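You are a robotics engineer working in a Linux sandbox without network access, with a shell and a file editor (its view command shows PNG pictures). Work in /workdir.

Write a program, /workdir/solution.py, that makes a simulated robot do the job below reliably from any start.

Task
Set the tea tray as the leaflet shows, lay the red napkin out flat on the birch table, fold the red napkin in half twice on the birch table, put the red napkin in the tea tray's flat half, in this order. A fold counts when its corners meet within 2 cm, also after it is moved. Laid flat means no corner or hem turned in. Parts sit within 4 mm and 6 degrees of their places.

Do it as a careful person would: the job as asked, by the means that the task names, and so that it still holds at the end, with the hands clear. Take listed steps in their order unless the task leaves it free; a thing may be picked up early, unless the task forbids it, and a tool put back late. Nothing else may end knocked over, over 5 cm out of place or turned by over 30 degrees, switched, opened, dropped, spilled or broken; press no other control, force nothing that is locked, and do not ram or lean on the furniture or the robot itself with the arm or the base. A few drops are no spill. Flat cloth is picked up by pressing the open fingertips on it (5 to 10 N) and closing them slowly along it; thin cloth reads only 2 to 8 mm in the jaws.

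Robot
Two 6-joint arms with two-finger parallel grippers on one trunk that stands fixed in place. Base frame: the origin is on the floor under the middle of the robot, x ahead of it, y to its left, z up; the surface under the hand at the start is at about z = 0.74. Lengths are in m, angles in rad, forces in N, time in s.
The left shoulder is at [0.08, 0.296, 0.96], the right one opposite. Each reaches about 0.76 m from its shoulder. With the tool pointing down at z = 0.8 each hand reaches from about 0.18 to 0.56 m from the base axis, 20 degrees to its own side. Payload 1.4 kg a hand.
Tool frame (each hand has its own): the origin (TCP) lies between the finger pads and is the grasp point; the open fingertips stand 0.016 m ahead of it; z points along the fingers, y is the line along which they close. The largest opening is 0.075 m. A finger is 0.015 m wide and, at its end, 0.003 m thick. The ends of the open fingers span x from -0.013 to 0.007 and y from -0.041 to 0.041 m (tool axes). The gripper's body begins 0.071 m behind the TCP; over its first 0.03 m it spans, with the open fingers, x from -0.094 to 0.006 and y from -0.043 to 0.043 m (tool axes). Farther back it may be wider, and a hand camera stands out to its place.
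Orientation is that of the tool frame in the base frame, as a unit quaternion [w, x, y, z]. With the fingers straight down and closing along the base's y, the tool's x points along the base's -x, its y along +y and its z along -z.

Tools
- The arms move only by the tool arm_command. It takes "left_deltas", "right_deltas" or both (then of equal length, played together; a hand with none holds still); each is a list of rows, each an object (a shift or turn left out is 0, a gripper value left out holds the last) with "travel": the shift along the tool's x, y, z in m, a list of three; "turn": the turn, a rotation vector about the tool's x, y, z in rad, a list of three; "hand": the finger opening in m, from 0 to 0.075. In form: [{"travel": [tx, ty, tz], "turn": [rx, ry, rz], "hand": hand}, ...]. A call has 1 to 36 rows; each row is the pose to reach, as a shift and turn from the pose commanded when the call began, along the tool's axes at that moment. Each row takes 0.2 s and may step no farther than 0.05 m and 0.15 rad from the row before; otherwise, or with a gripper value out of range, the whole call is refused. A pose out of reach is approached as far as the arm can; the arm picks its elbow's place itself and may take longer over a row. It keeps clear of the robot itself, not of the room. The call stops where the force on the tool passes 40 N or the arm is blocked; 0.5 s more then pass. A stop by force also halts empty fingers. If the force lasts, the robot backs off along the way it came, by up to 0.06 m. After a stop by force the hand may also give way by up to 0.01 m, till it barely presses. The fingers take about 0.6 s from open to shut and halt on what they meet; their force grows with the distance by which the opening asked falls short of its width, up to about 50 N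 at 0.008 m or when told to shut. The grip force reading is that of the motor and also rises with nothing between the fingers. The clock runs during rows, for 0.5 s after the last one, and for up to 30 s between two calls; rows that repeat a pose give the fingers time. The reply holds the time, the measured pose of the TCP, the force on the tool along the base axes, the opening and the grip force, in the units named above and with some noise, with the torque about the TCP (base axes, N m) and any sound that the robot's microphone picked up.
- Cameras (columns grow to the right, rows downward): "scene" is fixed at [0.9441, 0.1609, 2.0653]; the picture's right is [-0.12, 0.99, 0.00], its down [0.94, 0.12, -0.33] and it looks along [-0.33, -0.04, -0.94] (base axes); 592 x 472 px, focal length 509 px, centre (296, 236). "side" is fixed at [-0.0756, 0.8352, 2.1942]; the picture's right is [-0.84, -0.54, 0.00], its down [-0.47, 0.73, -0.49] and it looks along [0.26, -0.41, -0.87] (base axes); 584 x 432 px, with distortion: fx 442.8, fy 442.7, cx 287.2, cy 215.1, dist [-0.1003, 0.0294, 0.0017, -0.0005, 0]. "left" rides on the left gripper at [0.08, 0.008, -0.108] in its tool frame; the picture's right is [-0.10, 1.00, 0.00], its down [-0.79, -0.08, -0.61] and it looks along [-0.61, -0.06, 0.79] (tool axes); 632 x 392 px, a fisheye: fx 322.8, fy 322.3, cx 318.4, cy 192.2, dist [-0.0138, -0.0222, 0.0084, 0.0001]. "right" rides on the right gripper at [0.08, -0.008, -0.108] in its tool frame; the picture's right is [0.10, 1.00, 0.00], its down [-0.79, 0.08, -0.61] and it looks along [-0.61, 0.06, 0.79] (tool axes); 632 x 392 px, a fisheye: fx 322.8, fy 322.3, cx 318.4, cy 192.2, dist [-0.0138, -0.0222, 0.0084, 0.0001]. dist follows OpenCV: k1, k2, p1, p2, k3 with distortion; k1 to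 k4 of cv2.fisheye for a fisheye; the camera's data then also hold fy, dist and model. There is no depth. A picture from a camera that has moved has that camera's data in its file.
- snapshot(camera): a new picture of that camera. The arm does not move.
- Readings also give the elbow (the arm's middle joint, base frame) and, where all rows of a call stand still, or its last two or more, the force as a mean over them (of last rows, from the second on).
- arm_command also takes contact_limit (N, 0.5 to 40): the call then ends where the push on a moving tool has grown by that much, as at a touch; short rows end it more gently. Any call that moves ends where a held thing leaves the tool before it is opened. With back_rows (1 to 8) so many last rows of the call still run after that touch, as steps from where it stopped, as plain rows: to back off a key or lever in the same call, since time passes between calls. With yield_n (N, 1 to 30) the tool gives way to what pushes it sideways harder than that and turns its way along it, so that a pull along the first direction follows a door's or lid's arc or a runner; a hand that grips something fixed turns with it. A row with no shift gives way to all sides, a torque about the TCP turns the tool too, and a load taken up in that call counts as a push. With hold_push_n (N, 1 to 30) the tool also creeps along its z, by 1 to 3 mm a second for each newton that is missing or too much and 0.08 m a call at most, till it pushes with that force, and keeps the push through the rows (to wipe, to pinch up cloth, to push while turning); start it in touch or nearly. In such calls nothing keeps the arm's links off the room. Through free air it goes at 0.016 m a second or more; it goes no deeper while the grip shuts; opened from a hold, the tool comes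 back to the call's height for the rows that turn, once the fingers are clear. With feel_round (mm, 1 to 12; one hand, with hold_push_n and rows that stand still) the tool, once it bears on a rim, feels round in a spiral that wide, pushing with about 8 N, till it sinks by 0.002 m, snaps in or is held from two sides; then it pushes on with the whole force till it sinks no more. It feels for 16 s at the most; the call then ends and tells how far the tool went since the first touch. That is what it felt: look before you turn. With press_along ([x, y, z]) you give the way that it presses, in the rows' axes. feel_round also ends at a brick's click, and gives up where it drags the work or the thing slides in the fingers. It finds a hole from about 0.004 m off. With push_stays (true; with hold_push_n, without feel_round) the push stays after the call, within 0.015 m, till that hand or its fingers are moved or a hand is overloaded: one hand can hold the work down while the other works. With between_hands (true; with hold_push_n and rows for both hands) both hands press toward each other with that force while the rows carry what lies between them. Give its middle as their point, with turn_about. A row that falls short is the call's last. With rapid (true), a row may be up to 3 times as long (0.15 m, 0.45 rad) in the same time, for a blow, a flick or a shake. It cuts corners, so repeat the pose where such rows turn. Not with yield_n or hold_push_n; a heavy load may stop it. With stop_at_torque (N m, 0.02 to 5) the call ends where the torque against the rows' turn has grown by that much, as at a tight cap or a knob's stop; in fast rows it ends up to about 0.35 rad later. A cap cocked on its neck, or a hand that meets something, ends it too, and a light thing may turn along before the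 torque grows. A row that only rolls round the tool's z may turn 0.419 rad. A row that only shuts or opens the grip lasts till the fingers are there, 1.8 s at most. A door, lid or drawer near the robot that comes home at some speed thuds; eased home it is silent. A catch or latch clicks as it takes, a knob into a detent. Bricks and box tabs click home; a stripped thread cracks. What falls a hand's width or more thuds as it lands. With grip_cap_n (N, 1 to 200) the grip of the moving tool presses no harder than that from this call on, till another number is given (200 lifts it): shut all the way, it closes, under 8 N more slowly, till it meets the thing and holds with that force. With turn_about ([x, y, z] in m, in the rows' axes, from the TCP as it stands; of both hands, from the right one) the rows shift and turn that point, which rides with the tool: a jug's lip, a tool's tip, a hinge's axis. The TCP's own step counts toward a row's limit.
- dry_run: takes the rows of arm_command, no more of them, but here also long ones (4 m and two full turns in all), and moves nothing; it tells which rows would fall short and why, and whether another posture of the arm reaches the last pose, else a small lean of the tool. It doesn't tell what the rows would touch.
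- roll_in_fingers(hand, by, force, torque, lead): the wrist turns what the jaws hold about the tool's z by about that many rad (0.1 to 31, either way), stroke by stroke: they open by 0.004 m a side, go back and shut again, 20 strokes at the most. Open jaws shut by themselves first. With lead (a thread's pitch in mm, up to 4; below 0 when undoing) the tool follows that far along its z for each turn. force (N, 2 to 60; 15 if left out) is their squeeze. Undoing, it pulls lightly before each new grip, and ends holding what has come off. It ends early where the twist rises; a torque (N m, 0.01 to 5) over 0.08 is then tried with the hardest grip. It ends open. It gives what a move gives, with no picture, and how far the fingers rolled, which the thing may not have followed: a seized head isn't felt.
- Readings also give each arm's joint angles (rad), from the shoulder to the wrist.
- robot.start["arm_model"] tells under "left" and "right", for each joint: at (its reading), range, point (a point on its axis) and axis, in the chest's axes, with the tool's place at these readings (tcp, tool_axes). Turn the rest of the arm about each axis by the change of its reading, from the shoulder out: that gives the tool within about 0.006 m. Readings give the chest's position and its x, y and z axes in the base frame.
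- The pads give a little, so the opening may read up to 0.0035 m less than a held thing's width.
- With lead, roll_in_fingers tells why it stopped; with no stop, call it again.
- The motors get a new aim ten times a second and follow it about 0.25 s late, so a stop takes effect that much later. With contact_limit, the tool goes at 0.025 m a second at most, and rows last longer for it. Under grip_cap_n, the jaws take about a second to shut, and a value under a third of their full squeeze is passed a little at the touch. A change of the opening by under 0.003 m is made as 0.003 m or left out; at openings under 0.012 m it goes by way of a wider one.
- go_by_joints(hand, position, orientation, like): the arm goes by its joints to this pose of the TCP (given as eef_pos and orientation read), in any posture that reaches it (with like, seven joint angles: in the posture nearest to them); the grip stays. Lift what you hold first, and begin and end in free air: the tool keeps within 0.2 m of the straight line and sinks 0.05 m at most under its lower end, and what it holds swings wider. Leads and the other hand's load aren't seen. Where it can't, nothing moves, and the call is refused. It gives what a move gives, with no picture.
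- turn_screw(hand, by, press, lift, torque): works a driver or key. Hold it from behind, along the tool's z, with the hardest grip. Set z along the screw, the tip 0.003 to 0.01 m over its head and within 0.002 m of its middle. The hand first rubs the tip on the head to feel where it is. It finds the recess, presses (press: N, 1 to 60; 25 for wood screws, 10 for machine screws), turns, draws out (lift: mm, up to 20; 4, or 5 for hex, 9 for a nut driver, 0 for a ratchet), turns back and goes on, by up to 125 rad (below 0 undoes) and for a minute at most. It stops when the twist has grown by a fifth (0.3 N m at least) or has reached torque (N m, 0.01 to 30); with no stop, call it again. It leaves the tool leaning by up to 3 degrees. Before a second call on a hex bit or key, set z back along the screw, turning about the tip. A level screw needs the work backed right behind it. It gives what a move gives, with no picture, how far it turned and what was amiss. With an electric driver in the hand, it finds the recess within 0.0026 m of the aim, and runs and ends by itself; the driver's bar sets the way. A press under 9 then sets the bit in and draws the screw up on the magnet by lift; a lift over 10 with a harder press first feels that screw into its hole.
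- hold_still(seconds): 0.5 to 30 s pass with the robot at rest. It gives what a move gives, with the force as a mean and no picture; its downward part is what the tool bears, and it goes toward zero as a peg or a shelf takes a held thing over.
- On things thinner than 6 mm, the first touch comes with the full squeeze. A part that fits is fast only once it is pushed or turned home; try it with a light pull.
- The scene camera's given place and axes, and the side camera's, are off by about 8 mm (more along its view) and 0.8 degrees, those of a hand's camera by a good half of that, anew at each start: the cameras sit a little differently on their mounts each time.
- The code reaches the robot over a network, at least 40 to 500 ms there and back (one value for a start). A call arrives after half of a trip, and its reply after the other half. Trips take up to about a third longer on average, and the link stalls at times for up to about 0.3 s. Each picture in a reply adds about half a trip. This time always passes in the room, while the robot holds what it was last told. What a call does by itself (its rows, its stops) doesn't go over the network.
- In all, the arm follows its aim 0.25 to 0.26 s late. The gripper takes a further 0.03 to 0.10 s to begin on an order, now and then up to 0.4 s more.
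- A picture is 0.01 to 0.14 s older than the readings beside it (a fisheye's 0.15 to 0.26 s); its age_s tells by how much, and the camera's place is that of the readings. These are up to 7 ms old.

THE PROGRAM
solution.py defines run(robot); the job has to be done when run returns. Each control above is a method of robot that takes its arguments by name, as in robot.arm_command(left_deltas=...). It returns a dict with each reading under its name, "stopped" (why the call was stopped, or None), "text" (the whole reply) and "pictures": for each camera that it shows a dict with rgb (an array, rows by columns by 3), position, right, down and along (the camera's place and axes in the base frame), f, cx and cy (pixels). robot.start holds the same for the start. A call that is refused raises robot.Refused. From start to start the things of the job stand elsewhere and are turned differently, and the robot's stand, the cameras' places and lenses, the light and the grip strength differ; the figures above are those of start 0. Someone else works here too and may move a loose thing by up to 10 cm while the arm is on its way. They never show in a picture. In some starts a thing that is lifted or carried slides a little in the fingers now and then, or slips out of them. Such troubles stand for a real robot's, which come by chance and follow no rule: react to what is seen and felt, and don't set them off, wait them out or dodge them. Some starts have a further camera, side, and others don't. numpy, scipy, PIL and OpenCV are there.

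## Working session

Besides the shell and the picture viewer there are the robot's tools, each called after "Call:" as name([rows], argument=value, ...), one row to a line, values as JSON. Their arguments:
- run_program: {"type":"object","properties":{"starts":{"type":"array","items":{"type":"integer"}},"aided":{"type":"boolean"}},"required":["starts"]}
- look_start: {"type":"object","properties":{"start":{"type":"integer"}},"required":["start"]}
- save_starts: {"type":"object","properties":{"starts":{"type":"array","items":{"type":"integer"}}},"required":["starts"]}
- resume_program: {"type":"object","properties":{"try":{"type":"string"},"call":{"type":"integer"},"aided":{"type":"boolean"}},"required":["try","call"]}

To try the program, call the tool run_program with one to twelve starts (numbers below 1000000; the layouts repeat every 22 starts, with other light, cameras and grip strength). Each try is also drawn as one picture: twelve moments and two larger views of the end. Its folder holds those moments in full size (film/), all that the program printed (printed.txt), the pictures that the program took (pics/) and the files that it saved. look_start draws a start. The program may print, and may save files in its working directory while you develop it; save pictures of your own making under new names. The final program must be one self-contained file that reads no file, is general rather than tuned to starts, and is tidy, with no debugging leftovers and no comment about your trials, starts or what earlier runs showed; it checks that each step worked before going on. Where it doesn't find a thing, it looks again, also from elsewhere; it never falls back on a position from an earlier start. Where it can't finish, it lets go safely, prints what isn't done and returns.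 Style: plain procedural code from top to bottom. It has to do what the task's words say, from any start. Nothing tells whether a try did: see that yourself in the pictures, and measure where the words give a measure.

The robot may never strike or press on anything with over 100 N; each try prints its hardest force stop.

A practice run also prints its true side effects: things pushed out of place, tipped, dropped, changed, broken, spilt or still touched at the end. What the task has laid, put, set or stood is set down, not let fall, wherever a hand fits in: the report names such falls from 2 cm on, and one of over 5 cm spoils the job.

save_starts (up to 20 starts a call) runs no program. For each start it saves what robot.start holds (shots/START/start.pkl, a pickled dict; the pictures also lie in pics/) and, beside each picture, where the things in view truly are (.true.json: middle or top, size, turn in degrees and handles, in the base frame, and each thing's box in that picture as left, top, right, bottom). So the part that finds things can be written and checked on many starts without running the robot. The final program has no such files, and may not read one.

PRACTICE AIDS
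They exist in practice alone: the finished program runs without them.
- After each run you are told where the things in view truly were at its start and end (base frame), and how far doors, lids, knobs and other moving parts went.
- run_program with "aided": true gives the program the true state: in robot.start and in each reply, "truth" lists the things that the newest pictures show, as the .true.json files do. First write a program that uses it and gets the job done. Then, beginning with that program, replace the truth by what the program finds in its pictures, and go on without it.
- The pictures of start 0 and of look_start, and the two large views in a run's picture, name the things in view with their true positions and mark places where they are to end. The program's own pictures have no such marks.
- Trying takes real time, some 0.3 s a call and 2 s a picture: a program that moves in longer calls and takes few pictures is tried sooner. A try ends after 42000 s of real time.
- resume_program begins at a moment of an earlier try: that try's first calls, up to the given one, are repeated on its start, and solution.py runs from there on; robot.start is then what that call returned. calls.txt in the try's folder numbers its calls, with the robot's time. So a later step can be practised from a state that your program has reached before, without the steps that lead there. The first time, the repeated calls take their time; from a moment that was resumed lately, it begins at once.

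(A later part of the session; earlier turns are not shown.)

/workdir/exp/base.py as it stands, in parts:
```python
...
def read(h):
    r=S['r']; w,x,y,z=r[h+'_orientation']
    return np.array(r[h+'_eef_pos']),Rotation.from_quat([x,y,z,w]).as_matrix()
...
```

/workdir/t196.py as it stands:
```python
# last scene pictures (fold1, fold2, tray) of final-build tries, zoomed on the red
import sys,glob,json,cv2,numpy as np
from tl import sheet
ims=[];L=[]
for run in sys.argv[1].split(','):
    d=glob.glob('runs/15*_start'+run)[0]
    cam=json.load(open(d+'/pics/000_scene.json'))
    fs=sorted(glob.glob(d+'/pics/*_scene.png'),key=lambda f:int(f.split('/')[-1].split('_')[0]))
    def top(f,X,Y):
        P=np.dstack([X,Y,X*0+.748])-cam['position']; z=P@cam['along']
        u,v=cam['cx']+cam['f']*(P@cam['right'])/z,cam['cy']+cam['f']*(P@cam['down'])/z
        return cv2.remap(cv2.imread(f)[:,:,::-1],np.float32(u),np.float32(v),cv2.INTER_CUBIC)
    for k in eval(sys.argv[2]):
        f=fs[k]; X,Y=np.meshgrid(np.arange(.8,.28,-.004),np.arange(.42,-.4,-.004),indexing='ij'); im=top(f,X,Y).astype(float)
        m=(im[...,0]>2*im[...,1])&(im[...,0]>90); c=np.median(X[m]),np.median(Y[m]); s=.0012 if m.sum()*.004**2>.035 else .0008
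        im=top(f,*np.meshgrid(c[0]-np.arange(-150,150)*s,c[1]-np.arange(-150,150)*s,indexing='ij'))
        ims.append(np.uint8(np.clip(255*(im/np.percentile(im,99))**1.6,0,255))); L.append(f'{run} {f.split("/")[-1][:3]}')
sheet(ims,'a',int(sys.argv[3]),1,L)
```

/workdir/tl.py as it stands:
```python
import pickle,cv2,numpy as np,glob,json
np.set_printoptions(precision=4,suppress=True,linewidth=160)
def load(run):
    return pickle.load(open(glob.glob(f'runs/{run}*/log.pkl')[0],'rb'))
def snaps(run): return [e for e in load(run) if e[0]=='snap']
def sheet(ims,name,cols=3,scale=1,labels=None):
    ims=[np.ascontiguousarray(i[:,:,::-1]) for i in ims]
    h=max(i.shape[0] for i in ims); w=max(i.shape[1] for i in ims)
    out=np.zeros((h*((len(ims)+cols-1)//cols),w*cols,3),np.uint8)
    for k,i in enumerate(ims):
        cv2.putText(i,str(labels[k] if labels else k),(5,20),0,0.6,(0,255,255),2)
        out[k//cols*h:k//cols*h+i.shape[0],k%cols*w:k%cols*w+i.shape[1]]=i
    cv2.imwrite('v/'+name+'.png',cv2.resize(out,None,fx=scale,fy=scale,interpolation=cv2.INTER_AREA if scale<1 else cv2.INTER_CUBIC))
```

Call:
run_program(starts=[573,576,577,578,579,580,583,595,598,599,602,605])

```text
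start 573: the program ran to its end; ended at 1272 s after 789 calls; force stops 0; side effects: none; picture: runs/152_start573/film.png
truly, at the start (base frame, m): wooden tea tray middle [0.597, 0.328, 0.751], turned -90.0 degrees; tea cup middle [0.407, 0.533, 0.784], turned 14.0 degrees; mint tea tin middle [0.441, 0.246, 0.778], turned -9.0 degrees; sugar pot middle [0.429, 0.168, 0.77], turned 73.0 degrees; tea infuser middle [0.415, 0.41, 0.775], turned -90.0 degrees; cup lid middle [0.415, 0.32, 0.763], turned -90.0 degrees; sugar pot lid middle [0.392, 0.089, 0.757], turned -18.0 degrees; red napkin middle [0.475, -0.276, 0.756], its own corners [[0.496, -0.175, 0.761], [0.502, -0.27, 0.741], [0.552, -0.415, 0.761], [0.412, -0.248, 0.741]], 36% lying open; birch table top [0.73, 0.12, 0.74], turned -90.0 degrees; tea tray's flat half top [0.598, 0.251, 0.745], turned -90.0 degrees; drying board middle [0.415, 0.29, 0.744], turned -90.0 degrees
truly, at the end (base frame, m): wooden tea tray middle [0.598, 0.328, 0.751], turned -90.0 degrees; tea cup middle [0.544, 0.431, 0.781], turned -5.0 degrees; mint tea tin middle [0.651, 0.468, 0.775], turned 15.0 degrees; sugar pot middle [0.648, 0.388, 0.767], turned 101.0 degrees; tea infuser middle [0.545, 0.431, 0.8], turned -92.0 degrees; cup lid middle [0.544, 0.431, 0.835], turned -78.0 degrees; sugar pot lid middle [0.649, 0.388, 0.791], turned 21.0 degrees; red napkin middle [0.597, 0.258, 0.749], its own corners [[0.524, 0.18, 0.746], [0.514, 0.204, 0.751], [0.513, 0.202, 0.748], [0.522, 0.181, 0.748]], 27% lying open; birch table top [0.73, 0.12, 0.74], turned -90.0 degrees; tea tray's flat half top [0.598, 0.251, 0.745], turned -90.0 degrees; moisture meter middle [0.35, -0.667, 0.91], turned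 90.0 degrees; copper watering jug middle [0.138, -0.731, 0.962], turned -70.0 degrees; drying board middle [0.415, 0.29, 0.744], turned -90.0 degrees; soaking bowl middle [-0.07, -0.68, 0.928], turned 90.0 degrees; seed jar lid middle [0.01, -0.85, 0.984], turned 90.0 degrees; seed jar middle [0.01, -0.85, 0.944], turned 90.0 degrees

start 576: the program ran to its end; ended at 1065 s after 721 calls; force stops 0; side effects: none; picture: runs/152_start576/film.png
truly, at the start (base frame, m): wooden tea tray middle [0.618, 0.302, 0.751], turned -90.0 degrees; tea cup middle [0.437, 0.5, 0.784], turned 177.0 degrees; mint tea tin middle [0.363, 0.216, 0.776], turned -172.0 degrees; sugar pot middle [0.448, 0.142, 0.77], turned 151.0 degrees; tea infuser middle [0.427, 0.395, 0.775], turned 178.0 degrees; cup lid middle [0.415, 0.32, 0.763], turned -90.0 degrees; sugar pot lid middle [0.39, 0.051, 0.757], turned -122.0 degrees; red napkin middle [0.541, -0.257, 0.759], its own corners [[0.582, -0.157, 0.756], [0.591, -0.281, 0.741], [0.547, -0.412, 0.741], [0.438, -0.172, 0.741]], 37% lying open; birch table top [0.73, 0.12, 0.74], turned -90.0 degrees; tea tray's flat half top [0.618, 0.226, 0.745], turned -90.0 degrees; drying board middle [0.415, 0.29, 0.744], turned -90.0 degrees
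truly, at the end (base frame, m): wooden tea tray middle [0.618, 0.302, 0.751], turned -90.0 degrees; tea cup middle [0.565, 0.407, 0.781], turned 160.0 degrees; mint tea tin middle [0.671, 0.443, 0.775], turned -28.0 degrees; sugar pot middle [0.671, 0.364, 0.767], turned 177.0 degrees; tea infuser middle [0.565, 0.407, 0.8], turned 175.0 degrees; cup lid middle [0.564, 0.406, 0.835], turned -81.0 degrees; sugar pot lid middle [0.671, 0.364, 0.791], turned -171.0 degrees; red napkin middle [0.621, 0.223, 0.748], its own corners [[0.549, 0.152, 0.746], [0.552, 0.151, 0.754], [0.543, 0.153, 0.747], [0.543, 0.155, 0.746]], 26% lying open; birch table top [0.73, 0.12, 0.74], turned -90.0 degrees; tea tray's flat half top [0.618, 0.226, 0.745], turned -90.0 degrees; moisture meter middle [0.35, -0.667, 0.91], turned 90.0 degrees; copper watering jug middle [0.138, -0.731, 0.962], turned -70.0 degrees; drying board middle [0.415, 0.29, 0.744], turned -90.0 degrees; soaking bowl middle [-0.07, -0.68, 0.928], turned 90.0 degrees; seed jar middle [0.01, -0.85, 0.944], turned 90.0 degrees

start 577: the program ran to its end; ended at 971 s after 653 calls; force stops 0; side effects: none; picture: runs/152_start577/film.png
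truly, at the start (base frame, m): wooden tea tray middle [0.61, 0.28, 0.751], turned -90.0 degrees; tea cup middle [0.445, 0.522, 0.784], turned 81.0 degrees; mint tea tin middle [0.431, 0.219, 0.778], turned 89.0 degrees; sugar pot middle [0.395, 0.136, 0.77], turned -2.0 degrees; tea infuser middle [0.454, 0.409, 0.775], turned -5.0 degrees; cup lid middle [0.415, 0.32, 0.763], turned -90.0 degrees; sugar pot lid middle [0.399, 0.028, 0.753], turned -24.0 degrees; red napkin middle [0.483, -0.246, 0.756], its own corners [[0.554, -0.147, 0.747], [0.507, -0.269, 0.74], [0.499, -0.416, 0.741], [0.391, -0.176, 0.741]], 38% lying open; birch table top [0.73, 0.12, 0.74], turned -90.0 degrees; tea tray's flat half top [0.61, 0.204, 0.745], turned -90.0 degrees; drying board middle [0.415, 0.29, 0.744], turned -90.0 degrees
truly, at the end (base frame, m): wooden tea tray middle [0.61, 0.28, 0.751], turned -90.0 degrees; tea cup middle [0.557, 0.384, 0.781], turned 62.0 degrees; mint tea tin middle [0.663, 0.42, 0.775], turned 112.0 degrees; sugar pot middle [0.663, 0.342, 0.767], turned 29.0 degrees; tea infuser middle [0.556, 0.384, 0.8], turned -12.0 degrees; cup lid middle [0.555, 0.384, 0.835], turned -84.0 degrees; sugar pot lid middle [0.664, 0.342, 0.791], turned 62.0 degrees; red napkin middle [0.619, 0.214, 0.749], its own corners [[0.543, 0.134, 0.746], [0.543, 0.156, 0.753], [0.54, 0.157, 0.748], [0.54, 0.138, 0.746]], 27% lying open; birch table top [0.73, 0.12, 0.74], turned -90.0 degrees; tea tray's flat half top [0.61, 0.204, 0.745], turned -90.0 degrees; moisture meter middle [0.35, -0.667, 0.91], turned 90.0 degrees; copper watering jug middle [0.138, -0.731, 0.962], turned -70.0 degrees; drying board middle [0.415, 0.29, 0.744], turned -90.0 degrees;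 soaking bowl middle [-0.07, -0.68, 0.928], turned 90.0 degrees; seed jar middle [0.01, -0.85, 0.944], turned 90.0 degrees

start 578: the program ran to its end; ended at 2471 s after 1456 calls; force stops 0; side effects: none; picture: runs/152_start578/film.png
truly, at the start (base frame, m): wooden tea tray middle [0.61, 0.33, 0.751], turned -90.0 degrees; tea cup middle [0.418, 0.569, 0.784], turned 83.0 degrees; mint tea tin middle [0.469, 0.303, 0.775], turned 174.0 degrees; sugar pot middle [0.415, 0.204, 0.77], turned -90.0 degrees; tea infuser middle [0.383, 0.462, 0.775], turned -169.0 degrees; cup lid middle [0.362, 0.288, 0.76], turned -29.0 degrees; sugar pot lid middle [0.367, 0.085, 0.754], turned -91.0 degrees; red napkin middle [0.483, -0.253, 0.759], its own corners [[0.546, -0.15, 0.754], [0.513, -0.265, 0.741], [0.499, -0.401, 0.766], [0.389, -0.182, 0.741]], 32% lying open; birch table top [0.73, 0.17, 0.74], turned -90.0 degrees; tea tray's flat half top [0.61, 0.254, 0.745], turned -90.0 degrees; drying board middle [0.415, 0.34, 0.744], turned -90.0 degrees
truly, at the end (base frame, m): wooden tea tray middle [0.61, 0.331, 0.751], turned -90.0 degrees; tea cup middle [0.557, 0.434, 0.781], turned 60.0 degrees; mint tea tin middle [0.663, 0.471, 0.775], turned -170.0 degrees; sugar pot middle [0.661, 0.393, 0.767], turned -72.0 degrees; tea infuser middle [0.558, 0.435, 0.8], turned -180.0 degrees; cup lid middle [0.559, 0.435, 0.835], turned -11.0 degrees; sugar pot lid middle [0.661, 0.393, 0.791], turned 46.0 degrees; red napkin middle [0.624, 0.253, 0.748], its own corners [[0.556, 0.17, 0.746], [0.563, 0.174, 0.751], [0.555, 0.173, 0.751], [0.554, 0.173, 0.75]], 26% lying open; birch table top [0.73, 0.17, 0.74], turned -90.0 degrees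; tea tray's flat half top [0.61, 0.254, 0.745], turned -90.0 degrees; moisture meter middle [0.35, -0.617, 0.91], turned 90.0 degrees; copper watering jug middle [0.138, -0.681, 0.962], turned -70.0 degrees; drying board middle [0.415, 0.34, 0.744], turned -90.0 degrees; soaking bowl middle [-0.07, -0.63, 0.928], turned 90.0 degrees; seed jar lid middle [0.01, -0.8, 0.984], turned 90.0 degrees; seed jar middle [0.01, -0.8, 0.944], turned 90.0 degrees

start 579: the program ran to its end; ended at 1819 s after 1123 calls; force stops 0; side effects: none; picture: runs/152_start579/film.png
truly, at the start (base frame, m): wooden tea tray middle [0.664, 0.275, 0.751], turned -96.0 degrees; tea cup middle [0.444, 0.467, 0.784], turned -176.0 degrees; mint tea tin middle [0.41, 0.175, 0.775], turned -36.0 degrees; sugar pot middle [0.465, 0.104, 0.77], turned -90.0 degrees; tea infuser middle [0.406, 0.366, 0.771], turned 122.0 degrees; cup lid middle [0.468, 0.256, 0.763], turned -102.0 degrees; sugar pot lid middle [0.448, -0.021, 0.754], turned 94.0 degrees; red napkin middle [0.521, -0.326, 0.76], its own corners [[0.564, -0.22, 0.749], [0.545, -0.319, 0.741], [0.542, -0.467, 0.778], [0.465, -0.266, 0.741]], 32% lying open; birch table top [0.78, 0.07, 0.74], turned -90.0 degrees; tea tray's flat half top [0.656, 0.199, 0.745], turned -96.0 degrees; drying board middle [0.465, 0.24, 0.744], turned -90.0 degrees
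truly, at the end (base frame, m): wooden tea tray middle [0.665, 0.275, 0.751], turned -96.0 degrees; tea cup middle [0.623, 0.384, 0.781], turned 169.0 degrees; mint tea tin middle [0.733, 0.41, 0.775], turned 39.0 degrees; sugar pot middle [0.724, 0.331, 0.767], turned -55.0 degrees; cup lid middle [0.624, 0.383, 0.835], turned -87.0 degrees; sugar pot lid middle [0.724, 0.331, 0.791], turned -179.0 degrees; red napkin middle [0.669, 0.203, 0.749], its own corners [[0.585, 0.145, 0.747], [0.59, 0.143, 0.748], [0.59, 0.135, 0.746], [0.587, 0.141, 0.746]], 26% lying open; birch table top [0.78, 0.07, 0.74], turned -90.0 degrees; tea tray's flat half top [0.656, 0.199, 0.745], turned -96.0 degrees; moisture meter middle [0.4, -0.717, 0.91], turned 90.0 degrees; copper watering jug middle [0.188, -0.781, 0.962], turned -70.0 degrees; soaking bowl middle [-0.02, -0.73, 0.928], turned 90.0 degrees; drying board middle [0.465, 0.24, 0.744], turned -90.0 degrees

start 580: the program ran to its end; ended at 996 s after 640 calls; force stops 0; side effects: none; picture: runs/152_start580/film.png
truly, at the start (base frame, m): wooden tea tray middle [0.56, 0.23, 0.751], turned -90.0 degrees; tea cup middle [0.343, 0.505, 0.781], turned -78.0 degrees; mint tea tin middle [0.381, 0.192, 0.778], turned 75.0 degrees; sugar pot middle [0.308, 0.122, 0.766], turned 0.0 degrees; tea infuser middle [0.395, 0.366, 0.775], turned -42.0 degrees; cup lid middle [0.365, 0.27, 0.763], turned -90.0 degrees; sugar pot lid middle [0.365, 0.027, 0.757], turned -90.0 degrees; red napkin middle [0.475, -0.334, 0.758], its own corners [[0.541, -0.241, 0.759], [0.506, -0.34, 0.74], [0.488, -0.467, 0.741], [0.382, -0.24, 0.741]], 34% lying open; birch table top [0.68, 0.07, 0.74], turned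 -90.0 degrees; tea tray's flat half top [0.56, 0.154, 0.745], turned -90.0 degrees; drying board middle [0.365, 0.24, 0.744], turned -90.0 degrees
truly, at the end (base frame, m): wooden tea tray middle [0.56, 0.231, 0.751], turned -90.0 degrees; tea cup middle [0.507, 0.334, 0.781], turned -109.0 degrees; mint tea tin middle [0.612, 0.371, 0.775], turned 101.0 degrees; sugar pot middle [0.611, 0.294, 0.767], turned 59.0 degrees; tea infuser middle [0.506, 0.334, 0.8], turned -50.0 degrees; cup lid middle [0.505, 0.334, 0.835], turned -80.0 degrees; sugar pot lid middle [0.61, 0.294, 0.791], turned -56.0 degrees; red napkin middle [0.56, 0.163, 0.748], its own corners [[0.481, 0.095, 0.746], [0.487, 0.095, 0.753], [0.478, 0.099, 0.747], [0.477, 0.098, 0.746]], 26% lying open; birch table top [0.68, 0.07, 0.74], turned -90.0 degrees; tea tray's flat half top [0.56, 0.155, 0.745], turned -90.0 degrees; moisture meter middle [0.3, -0.717, 0.91], turned 90.0 degrees; copper watering jug middle [0.088, -0.781, 0.962], turned -70.0 degrees; drying board middle [0.365, 0.24, 0.744], turned -90.0 degrees

start 583: the program ran to its end; ended at 1588 s after 1162 calls; force stops 0; side effects: none; picture: runs/152_start583/film.png
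truly, at the start (base frame, m): wooden tea tray middle [0.612, 0.294, 0.751], turned -97.0 degrees; tea cup middle [0.397, 0.529, 0.784], turned -122.0 degrees; mint tea tin middle [0.415, 0.234, 0.778], turned -90.0 degrees; sugar pot middle [0.365, 0.141, 0.768], turned -121.0 degrees; tea infuser middle [0.385, 0.414, 0.775], turned -2.0 degrees; cup lid middle [0.425, 0.322, 0.763], turned 83.0 degrees; sugar pot lid middle [0.361, 0.062, 0.753], turned 37.0 degrees; red napkin middle [0.515, -0.267, 0.757], its own corners [[0.525, -0.187, 0.763], [0.565, -0.271, 0.741], [0.558, -0.402, 0.741], [0.401, -0.204, 0.741]], 37% lying open; birch table top [0.73, 0.12, 0.74], turned -90.0 degrees; tea tray's flat half top [0.603, 0.218, 0.745], turned -97.0 degrees; drying board middle [0.415, 0.29, 0.744], turned -90.0 degrees
truly, at the end (base frame, m): wooden tea tray middle [0.613, 0.294, 0.751], turned -97.0 degrees; tea cup middle [0.573, 0.403, 0.781], turned -141.0 degrees; mint tea tin middle [0.682, 0.426, 0.775], turned -71.0 degrees; sugar pot middle [0.673, 0.349, 0.767], turned -52.0 degrees; tea infuser middle [0.573, 0.402, 0.8], turned -10.0 degrees; cup lid middle [0.573, 0.402, 0.835], turned 90.0 degrees; sugar pot lid middle [0.672, 0.348, 0.791], turned 14.0 degrees; red napkin middle [0.607, 0.237, 0.75], its own corners [[0.524, 0.177, 0.746], [0.524, 0.18, 0.755], [0.527, 0.178, 0.747], [0.522, 0.178, 0.746]], 24% lying open; birch table top [0.73, 0.12, 0.74], turned -90.0 degrees; tea tray's flat half top [0.603, 0.218, 0.745], turned -97.0 degrees; moisture meter middle [0.35, -0.667, 0.91], turned 90.0 degrees; copper watering jug middle [0.138, -0.731, 0.962], turned -70.0 degrees; soaking bowl middle [-0.07, -0.68, 0.928], turned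 90.0 degrees; drying board middle [0.415, 0.29, 0.744], turned -90.0 degrees; seed jar lid middle [0.01, -0.85, 0.984], turned 90.0 degrees; seed jar middle [0.01, -0.85, 0.944], turned 90.0 degrees

start 595: the program ran to its end; ended at 1998 s after 1052 calls; force stops 1, the hardest at 47 N; side effects: none; picture: runs/152_start595/film.png
truly, at the start (base frame, m): wooden tea tray middle [0.598, 0.327, 0.751], turned -90.0 degrees; tea cup middle [0.407, 0.533, 0.784], turned 14.0 degrees; mint tea tin middle [0.441, 0.246, 0.778], turned -9.0 degrees; sugar pot middle [0.429, 0.168, 0.77], turned 73.0 degrees; tea infuser middle [0.415, 0.41, 0.775], turned -90.0 degrees; cup lid middle [0.415, 0.32, 0.763], turned -90.0 degrees; sugar pot lid middle [0.392, 0.089, 0.757], turned -18.0 degrees; red napkin middle [0.475, -0.276, 0.756], its own corners [[0.496, -0.176, 0.761], [0.502, -0.27, 0.741], [0.552, -0.415, 0.761], [0.412, -0.248, 0.741]], 36% lying open; birch table top [0.73, 0.12, 0.74], turned -90.0 degrees; tea tray's flat half top [0.598, 0.251, 0.745], turned -90.0 degrees; drying board middle [0.415, 0.29, 0.744], turned -90.0 degrees
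truly, at the end (base frame, m): wooden tea tray middle [0.598, 0.328, 0.751], turned -90.0 degrees; tea cup middle [0.545, 0.431, 0.781], turned -5.0 degrees; mint tea tin middle [0.651, 0.468, 0.775], turned 15.0 degrees; sugar pot middle [0.65, 0.39, 0.767], turned 101.0 degrees; tea infuser middle [0.545, 0.431, 0.8], turned -92.0 degrees; cup lid middle [0.544, 0.43, 0.835], turned -78.0 degrees; sugar pot lid middle [0.65, 0.391, 0.791], turned 19.0 degrees; red napkin middle [0.608, 0.245, 0.747], its own corners [[0.542, 0.17, 0.748], [0.542, 0.163, 0.747], [0.545, 0.164, 0.746], [0.542, 0.168, 0.754]], 27% lying open; birch table top [0.73, 0.12, 0.74], turned -90.0 degrees; tea tray's flat half top [0.598, 0.251, 0.745], turned -90.0 degrees; moisture meter middle [0.35, -0.667, 0.91], turned 90.0 degrees; copper watering jug middle [0.138, -0.731, 0.962], turned -70.0 degrees; drying board middle [0.415, 0.29, 0.744], turned -90.0 degrees; soaking bowl middle [-0.07, -0.68, 0.928], turned 90.0 degrees; seed jar lid middle [0.01, -0.85, 0.984], turned 90.0 degrees; seed jar middle [0.01, -0.85, 0.944], turned 90.0 degrees

start 598: the program ran to its end; ended at 1248 s after 704 calls; force stops 0; side effects: none; picture: runs/152_start598/film.png
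truly, at the start (base frame, m): wooden tea tray middle [0.618, 0.302, 0.751], turned -90.0 degrees; tea cup middle [0.437, 0.5, 0.784], turned 177.0 degrees; mint tea tin middle [0.363, 0.216, 0.776], turned -172.0 degrees; sugar pot middle [0.448, 0.142, 0.77], turned 151.0 degrees; tea infuser middle [0.427, 0.395, 0.775], turned 178.0 degrees; cup lid middle [0.415, 0.32, 0.763], turned -90.0 degrees; sugar pot lid middle [0.39, 0.051, 0.757], turned -122.0 degrees; red napkin middle [0.541, -0.257, 0.759], its own corners [[0.582, -0.157, 0.756], [0.591, -0.281, 0.741], [0.547, -0.412, 0.741], [0.438, -0.172, 0.741]], 37% lying open; birch table top [0.73, 0.12, 0.74], turned -90.0 degrees; tea tray's flat half top [0.618, 0.226, 0.745], turned -90.0 degrees; drying board middle [0.415, 0.29, 0.744], turned -90.0 degrees
truly, at the end (base frame, m): wooden tea tray middle [0.618, 0.303, 0.751], turned -90.0 degrees; tea cup middle [0.565, 0.406, 0.781], turned 160.0 degrees; mint tea tin middle [0.672, 0.443, 0.775], turned -114.0 degrees; sugar pot middle [0.67, 0.363, 0.767], turned 178.0 degrees; tea infuser middle [0.565, 0.406, 0.8], turned 175.0 degrees; cup lid middle [0.566, 0.406, 0.835], turned -81.0 degrees; sugar pot lid middle [0.67, 0.363, 0.791], turned -168.0 degrees; red napkin middle [0.619, 0.231, 0.748], its own corners [[0.539, 0.16, 0.746], [0.537, 0.175, 0.753], [0.537, 0.167, 0.747], [0.539, 0.163, 0.746]], 26% lying open; birch table top [0.73, 0.12, 0.74], turned -90.0 degrees; tea tray's flat half top [0.618, 0.226, 0.745], turned -90.0 degrees; moisture meter middle [0.35, -0.667, 0.91], turned 90.0 degrees; copper watering jug middle [0.138, -0.731, 0.962], turned -70.0 degrees; drying board middle [0.415, 0.29, 0.744], turned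 -90.0 degrees; soaking bowl middle [-0.07, -0.68, 0.928], turned 90.0 degrees; seed jar lid middle [0.01, -0.85, 0.984], turned 90.0 degrees; seed jar middle [0.01, -0.85, 0.944], turned 90.0 degrees

start 599: the program ran to its end; ended at 982 s after 664 calls; force stops 0; side effects: none; picture: runs/152_start599/film.png
truly, at the start (base frame, m): wooden tea tray middle [0.61, 0.28, 0.751], turned -90.0 degrees; tea cup middle [0.445, 0.522, 0.784], turned 81.0 degrees; mint tea tin middle [0.431, 0.219, 0.778], turned 89.0 degrees; sugar pot middle [0.395, 0.136, 0.77], turned -2.0 degrees; tea infuser middle [0.454, 0.409, 0.775], turned -5.0 degrees; cup lid middle [0.415, 0.32, 0.763], turned -90.0 degrees; sugar pot lid middle [0.399, 0.028, 0.753], turned -24.0 degrees; red napkin middle [0.483, -0.246, 0.756], its own corners [[0.554, -0.147, 0.747], [0.507, -0.269, 0.74], [0.499, -0.416, 0.741], [0.391, -0.176, 0.741]], 38% lying open; birch table top [0.73, 0.12, 0.74], turned -90.0 degrees; tea tray's flat half top [0.61, 0.204, 0.745], turned -90.0 degrees; drying board middle [0.415, 0.29, 0.744], turned -90.0 degrees
truly, at the end (base frame, m): wooden tea tray middle [0.61, 0.28, 0.751], turned -90.0 degrees; tea cup middle [0.557, 0.384, 0.781], turned 60.0 degrees; mint tea tin middle [0.663, 0.42, 0.775], turned 113.0 degrees; sugar pot middle [0.663, 0.342, 0.767], turned 28.0 degrees; tea infuser middle [0.557, 0.385, 0.8], turned -12.0 degrees; cup lid middle [0.558, 0.385, 0.835], turned -84.0 degrees; sugar pot lid middle [0.664, 0.342, 0.791], turned 61.0 degrees; red napkin middle [0.619, 0.213, 0.748], its own corners [[0.538, 0.138, 0.746], [0.545, 0.151, 0.751], [0.54, 0.154, 0.748], [0.538, 0.141, 0.746]],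 27% lying open; birch table top [0.73, 0.12, 0.74], turned -90.0 degrees; tea tray's flat half top [0.61, 0.204, 0.745], turned -90.0 degrees; moisture meter middle [0.35, -0.667, 0.91], turned 90.0 degrees; copper watering jug middle [0.138, -0.731, 0.962], turned -70.0 degrees; drying board middle [0.415, 0.29, 0.744], turned -90.0 degrees; soaking bowl middle [-0.07, -0.68, 0.928], turned 90.0 degrees; seed jar lid middle [0.01, -0.85, 0.984], turned 90.0 degrees; seed jar middle [0.01, -0.85, 0.944], turned 90.0 degrees

start 602: the program ran to its end; ended at 1039 s after 681 calls; force stops 0; side effects: none; picture: runs/152_start602/film.png
truly, at the start (base frame, m): wooden tea tray middle [0.56, 0.23, 0.751], turned -90.0 degrees; tea cup middle [0.343, 0.505, 0.781], turned -78.0 degrees; mint tea tin middle [0.381, 0.192, 0.778], turned 75.0 degrees; sugar pot middle [0.308, 0.122, 0.766], turned 0.0 degrees; tea infuser middle [0.395, 0.366, 0.775], turned -42.0 degrees; cup lid middle [0.365, 0.27, 0.763], turned -90.0 degrees; sugar pot lid middle [0.365, 0.027, 0.757], turned -90.0 degrees; red napkin middle [0.475, -0.334, 0.758], its own corners [[0.541, -0.241, 0.759], [0.506, -0.34, 0.74], [0.489, -0.467, 0.741], [0.382, -0.24, 0.741]], 34% lying open; birch table top [0.68, 0.07, 0.74], turned -90.0 degrees; tea tray's flat half top [0.56, 0.154, 0.745], turned -90.0 degrees; drying board middle [0.365, 0.24, 0.744], turned -90.0 degrees
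truly, at the end (base frame, m): wooden tea tray middle [0.56, 0.231, 0.751], turned -90.0 degrees; tea cup middle [0.507, 0.334, 0.781], turned -108.0 degrees; mint tea tin middle [0.612, 0.371, 0.775], turned 101.0 degrees; sugar pot middle [0.611, 0.293, 0.767], turned 56.0 degrees; tea infuser middle [0.507, 0.334, 0.8], turned -51.0 degrees; cup lid middle [0.506, 0.333, 0.835], turned -80.0 degrees; sugar pot lid middle [0.611, 0.293, 0.791], turned -66.0 degrees; red napkin middle [0.568, 0.156, 0.748], its own corners [[0.499, 0.075, 0.746], [0.503, 0.083, 0.753], [0.498, 0.084, 0.747], [0.498, 0.077, 0.746]], 26% lying open; birch table top [0.68, 0.07, 0.74], turned -90.0 degrees; tea tray's flat half top [0.56, 0.154, 0.745], turned -90.0 degrees; moisture meter middle [0.3, -0.717, 0.91], turned 90.0 degrees; copper watering jug middle [0.088, -0.781, 0.962], turned -70.0 degrees; drying board middle [0.365, 0.24, 0.744], turned -90.0 degrees; soaking bowl middle [-0.12, -0.73, 0.928], turned 90.0 degrees

start 605: the program ran to its end; ended at 1111 s after 752 calls; force stops 0; side effects: none; picture: runs/152_start605/film.png
truly, at the start (base frame, m): wooden tea tray middle [0.612, 0.294, 0.751], turned -97.0 degrees; tea cup middle [0.397, 0.529, 0.784], turned -122.0 degrees; mint tea tin middle [0.415, 0.234, 0.778], turned -90.0 degrees; sugar pot middle [0.365, 0.141, 0.768], turned -120.0 degrees; tea infuser middle [0.385, 0.414, 0.775], turned -2.0 degrees; cup lid middle [0.425, 0.322, 0.763], turned 83.0 degrees; sugar pot lid middle [0.361, 0.062, 0.753], turned 37.0 degrees; red napkin middle [0.515, -0.267, 0.757], its own corners [[0.525, -0.186, 0.763], [0.566, -0.271, 0.741], [0.558, -0.402, 0.741], [0.401, -0.204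, 0.741]], 37% lying open; birch table top [0.73, 0.12, 0.74], turned -90.0 degrees; tea tray's flat half top [0.603, 0.218, 0.745], turned -97.0 degrees; drying board middle [0.415, 0.29, 0.744], turned -90.0 degrees
truly, at the end (base frame, m): wooden tea tray middle [0.612, 0.294, 0.751], turned -97.0 degrees; tea cup middle [0.572, 0.403, 0.781], turned -145.0 degrees; mint tea tin middle [0.683, 0.426, 0.775], turned -66.0 degrees; sugar pot middle [0.672, 0.348, 0.767], turned -46.0 degrees; tea infuser middle [0.572, 0.403, 0.8], turned -10.0 degrees; cup lid middle [0.572, 0.403, 0.835], turned 91.0 degrees; sugar pot lid middle [0.673, 0.348, 0.791], turned 78.0 degrees; red napkin middle [0.601, 0.233, 0.748], its own corners [[0.519, 0.162, 0.746], [0.527, 0.173, 0.754], [0.521, 0.175, 0.747], [0.516, 0.165, 0.746]], 26% lying open; birch table top [0.73, 0.12, 0.74], turned -90.0 degrees; tea tray's flat half top [0.603, 0.218, 0.745], turned -97.0 degrees; moisture meter middle [0.35, -0.667, 0.91], turned 90.0 degrees; copper watering jug middle [0.138, -0.731, 0.962], turned -70.0 degrees; soaking bowl middle [-0.07, -0.68, 0.928], turned 90.0 degrees; drying board middle [0.415, 0.29, 0.744], turned -90.0 degrees; seed jar lid middle [0.01, -0.85, 0.984], turned 90.0 degrees
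```

```bash
cd /workdir; cmp solution.py final_v3.py && echo "solution.py = v3"; cat runs/152_*/printed.txt; grep -n "^PARTS" -A22 solution.py | cut -c1-170; cat > fin152.py <<'E'
import numpy as np
# start: tray (x, y, turn), cup, tin, pot, corners
R={573:((.598,.328,-90),(.544,.431),(.651,.468),(.648,.388),[[0.524,0.18,0.746],[0.514,0.204,0.751],[0.513,0.202,0.748],[0.522,0.181,0.748]]),
576:((.618,.302,-90),(.565,.407),(.671,.443),(.671,.364),[[0.549,0.152,0.746],[0.552,0.151,0.754],[0.543,0.153,0.747],[0.543,0.155,0.746]]),
577:((.61,.28,-90),(.557,.384),(.663,.42),(.663,.342),[[0.543,0.134,0.746],[0.543,0.156,0.753],[0.54,0.157,0.748],[0.54,0.138,0.746]]),
578:((.61,.331,-90),(.557,.434),(.663,.471),(.661,.393),[[0.556,0.17,0.746],[0.563,0.174,0.751],[0.555,0.173,0.751],[0.554,0.173,0.75]]),
579:((.665,.275,-96),(.623,.384),(.733,.41),(.724,.331),[[0.585,0.145,0.747],[0.59,0.143,0.748],[0.59,0.135,0.746],[0.587,0.141,0.746]]),
580:((.56,.231,-90),(.507,.334),(.612,.371),(.611,.294),[[0.481,0.095,0.746],[0.487,0.095,0.753],[0.478,0.099,0.747],[0.477,0.098,0.746]]),
583:((.613,.294,-97),(.573,.403),(.682,.426),(.673,.349),[[0.524,0.177,0.746],[0.524,0.18,0.755],[0.527,0.178,0.747],[0.522,0.178,0.746]]),
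595:((.598,.328,-90),(.545,.431),(.651,.468),(.65,.39),[[0.542,0.17,0.748],[0.542,0.163,0.747],[0.545,0.164,0.746],[0.542,0.168,0.754]]),
598:((.618,.303,-90),(.565,.406),(.672,.443),(.67,.363),[[0.539,0.16,0.746],[0.537,0.175,0.753],[0.537,0.167,0.747],[0.539,0.163,0.746]]),
599:((.61,.28,-90),(.557,.384),(.663,.42),(.663,.342),[[0.538,0.138,0.746],[0.545,0.151,0.751],[0.54,0.154,0.748],[0.538,0.141,0.746]]),
602:((.56,.231,-90),(.507,.334),(.612,.371),(.611,.293),[[0.499,0.075,0.746],[0.503,0.083,0.753],[0.498,0.084,0.747],[0.498,0.077,0.746]]),
605:((.612,.294,-97),(.572,.403),(.683,.426),(.672,.348),[[0.519,0.162,0.746],[0.527,0.173,0.754],[0.521,0.175,0.747],[0.516,0.165,0.746]])}
for n,(t,*p,c) in R.items():
    c=np.array(c)*1000; z=(np.array(p)-t[:2])@(1,1j)*np.exp(-1j*np.radians(t[2]+90))*1000
    print(n,'gap',round(np.linalg.norm(c[:,None]-c,axis=2).max(),1),np.round(z).tolist())
E
python3 fin152.py; grep -iv "^[0-9]* [0-9.]* s *[a-z_]*$" runs/152_start595/calls.txt | head -5
python3 t196.py 573,576,577,578,579,580,583,595,598,599,602,605 "(-9,-7,-5,-1)" 8; python3 -c "
import cv2; i=cv2.imread('v/a.png'); cv2.imwrite('v/a.png',cv2.resize(i,None,fx=.75,fy=.75,interpolation=cv2.INTER_AREA))"
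```

```text
solution.py = v3
820:PARTS = {
821-    "mint tea tin": {"drums": [(0.0244, 0.0005, 0.06)], "grip": (0.0244, 0.028),
822-                     "tint": GREEN, "sleeve": (0.009, 0.0415)},
823-    "sugar pot": {"drums": [(0.021, 0.0015, 0.044)], "bore": 0.018, "grip": (0.021, 0.02), "tint": WHITE},
824-    "sugar pot lid": {"drums": [(0.0165, 0.0015, 0.008), (0.0215, 0.008, 0.018)], "grip": (0.0215, 0.008),
825-                      "tint": BAMBOO, "on": "sugar pot", "sinks": 0.0075},
826-    "tea cup": {"drums": [(0.028, 0.002, 0.072)], "bore": 0.025, "grip": (0.028, 0.036), "tint": TEAL},
827-    "tea infuser": {"drums": [(0.0235, 0.0015, 0.042), (0.029, 0.042, 0.054)], "bore": 0.022, "grip": (0.029, 0.035),
828-                    "tint": WHITE, "on": "tea cup", "sinks": 0.043},
829-    "cup lid": {"drums": [(0.0212, 0.0015, 0.007), (0.029, 0.007, 0.0115), (0.009, 0.019, 0.03)],
830-                "grip": (0.009, 0.015), "tint": TEAL, "on": "tea infuser", "sinks": 0.007},
831-}
832-PLAINEST_FIRST = ("mint tea tin", "tea cup", "cup lid", "sugar pot lid", "tea infuser", "sugar pot")
833-
834-
835-def height(name):
836-    return PARTS[name]["drums"][-1][2]
837-
838-
839-def widest(name):
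840-    """Radius and top of a part's widest drum."""
841-    radius, _, top = max(PARTS[name]["drums"])
842-    return radius, top
573 gap 26.5 [(-54+103j), (53+140j), (50+60j)]
576 gap 12.7 [(-53+105j), (53+141j), (53+62j)]
577 gap 23.3 [(-53+104j), (53+140j), (53+62j)]
578 gap 9.5 [(-53+103j), (53+140j), (51+62j)]
579 gap 11.2 [(-53+104j), (54+141j), (53+62j)]
580 gap 12.6 [(-53+103j), (52+140j), (51+63j)]
583 gap 9.5 [(-53+103j), (52+139j), (53+62j)]
595 gap 9.4 [(-53+103j), (53+140j), (52+62j)]
598 gap 16.7 [(-53+103j), (54+140j), (52+60j)]
599 gap 16.2 [(-53+104j), (53+140j), (53+62j)]
602 gap 11.4 [(-53+103j), (52+140j), (51+62j)]
605 gap 15.8 [(-53+103j), (54+140j), (53+61j)]
```

View /workdir/v/a.png

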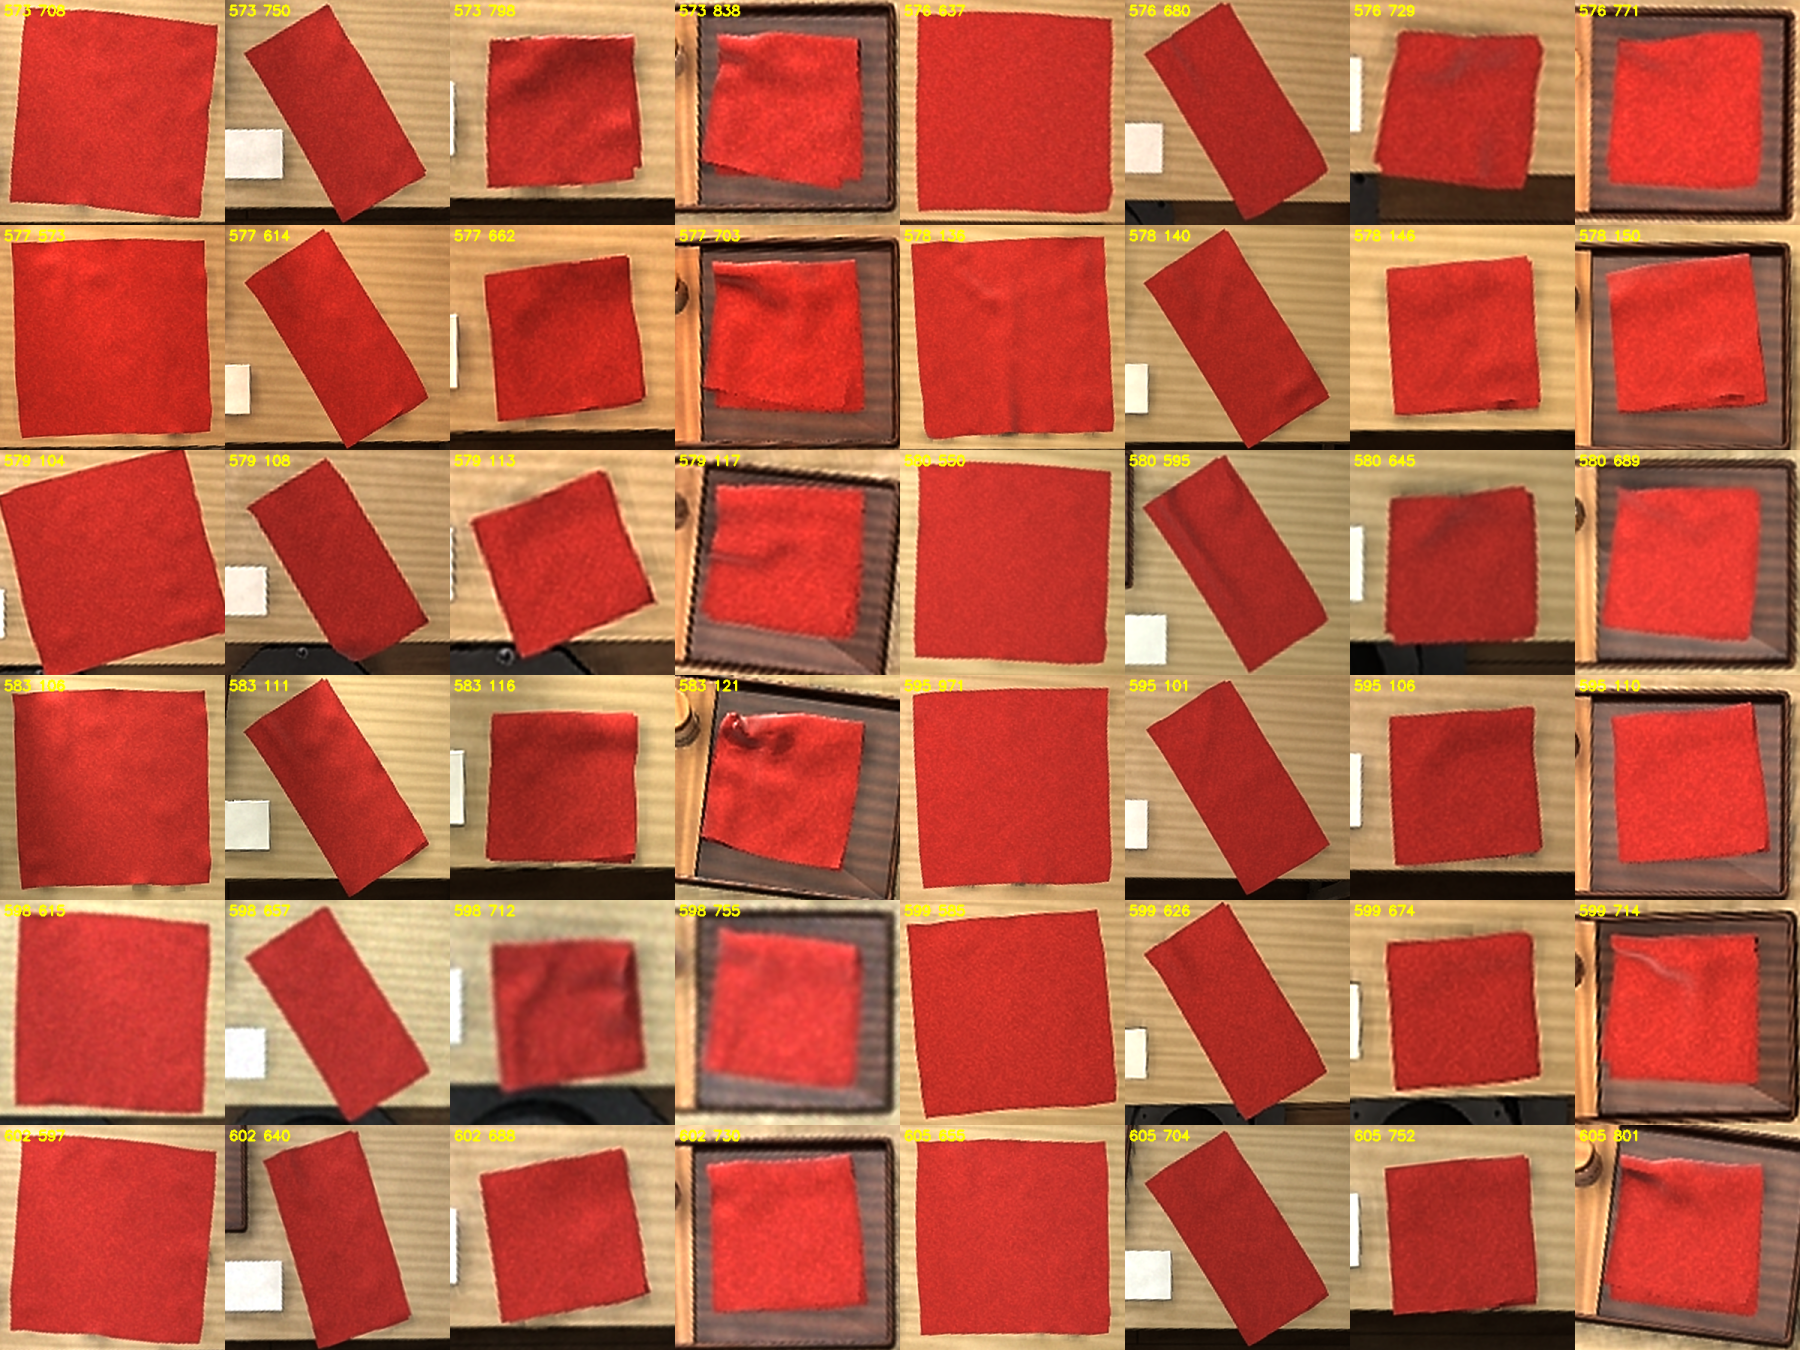

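```bash
cd /workdir && cmp solution.py final_v3.py && echo same && python3 -c "import ast;ast.parse(open('solution.py').read());print('parses')" && wc -l solution.py && grep -nE "open\(|pickle|imread|imwrite|np\.load|np\.save|truth|^import|^from" solution.py; ls -t | head -20
```

```text
same
parses
2923 solution.py
6:from itertools import product
8:import cv2
9:import numpy as np
10:from scipy.optimize import least_squares
11:from scipy.spatial.distance import cdist
12:from scipy.spatial.transform import Rotation
fin152.py
runs
src_bak31
final_v3.py
solution.py
lib.py
src
t201.py
t200.py
e154.py
e153.py
e152.py
t199.py
t198.py
t193.py
t197.py
t196.py
fin151.py
src_bak30
```

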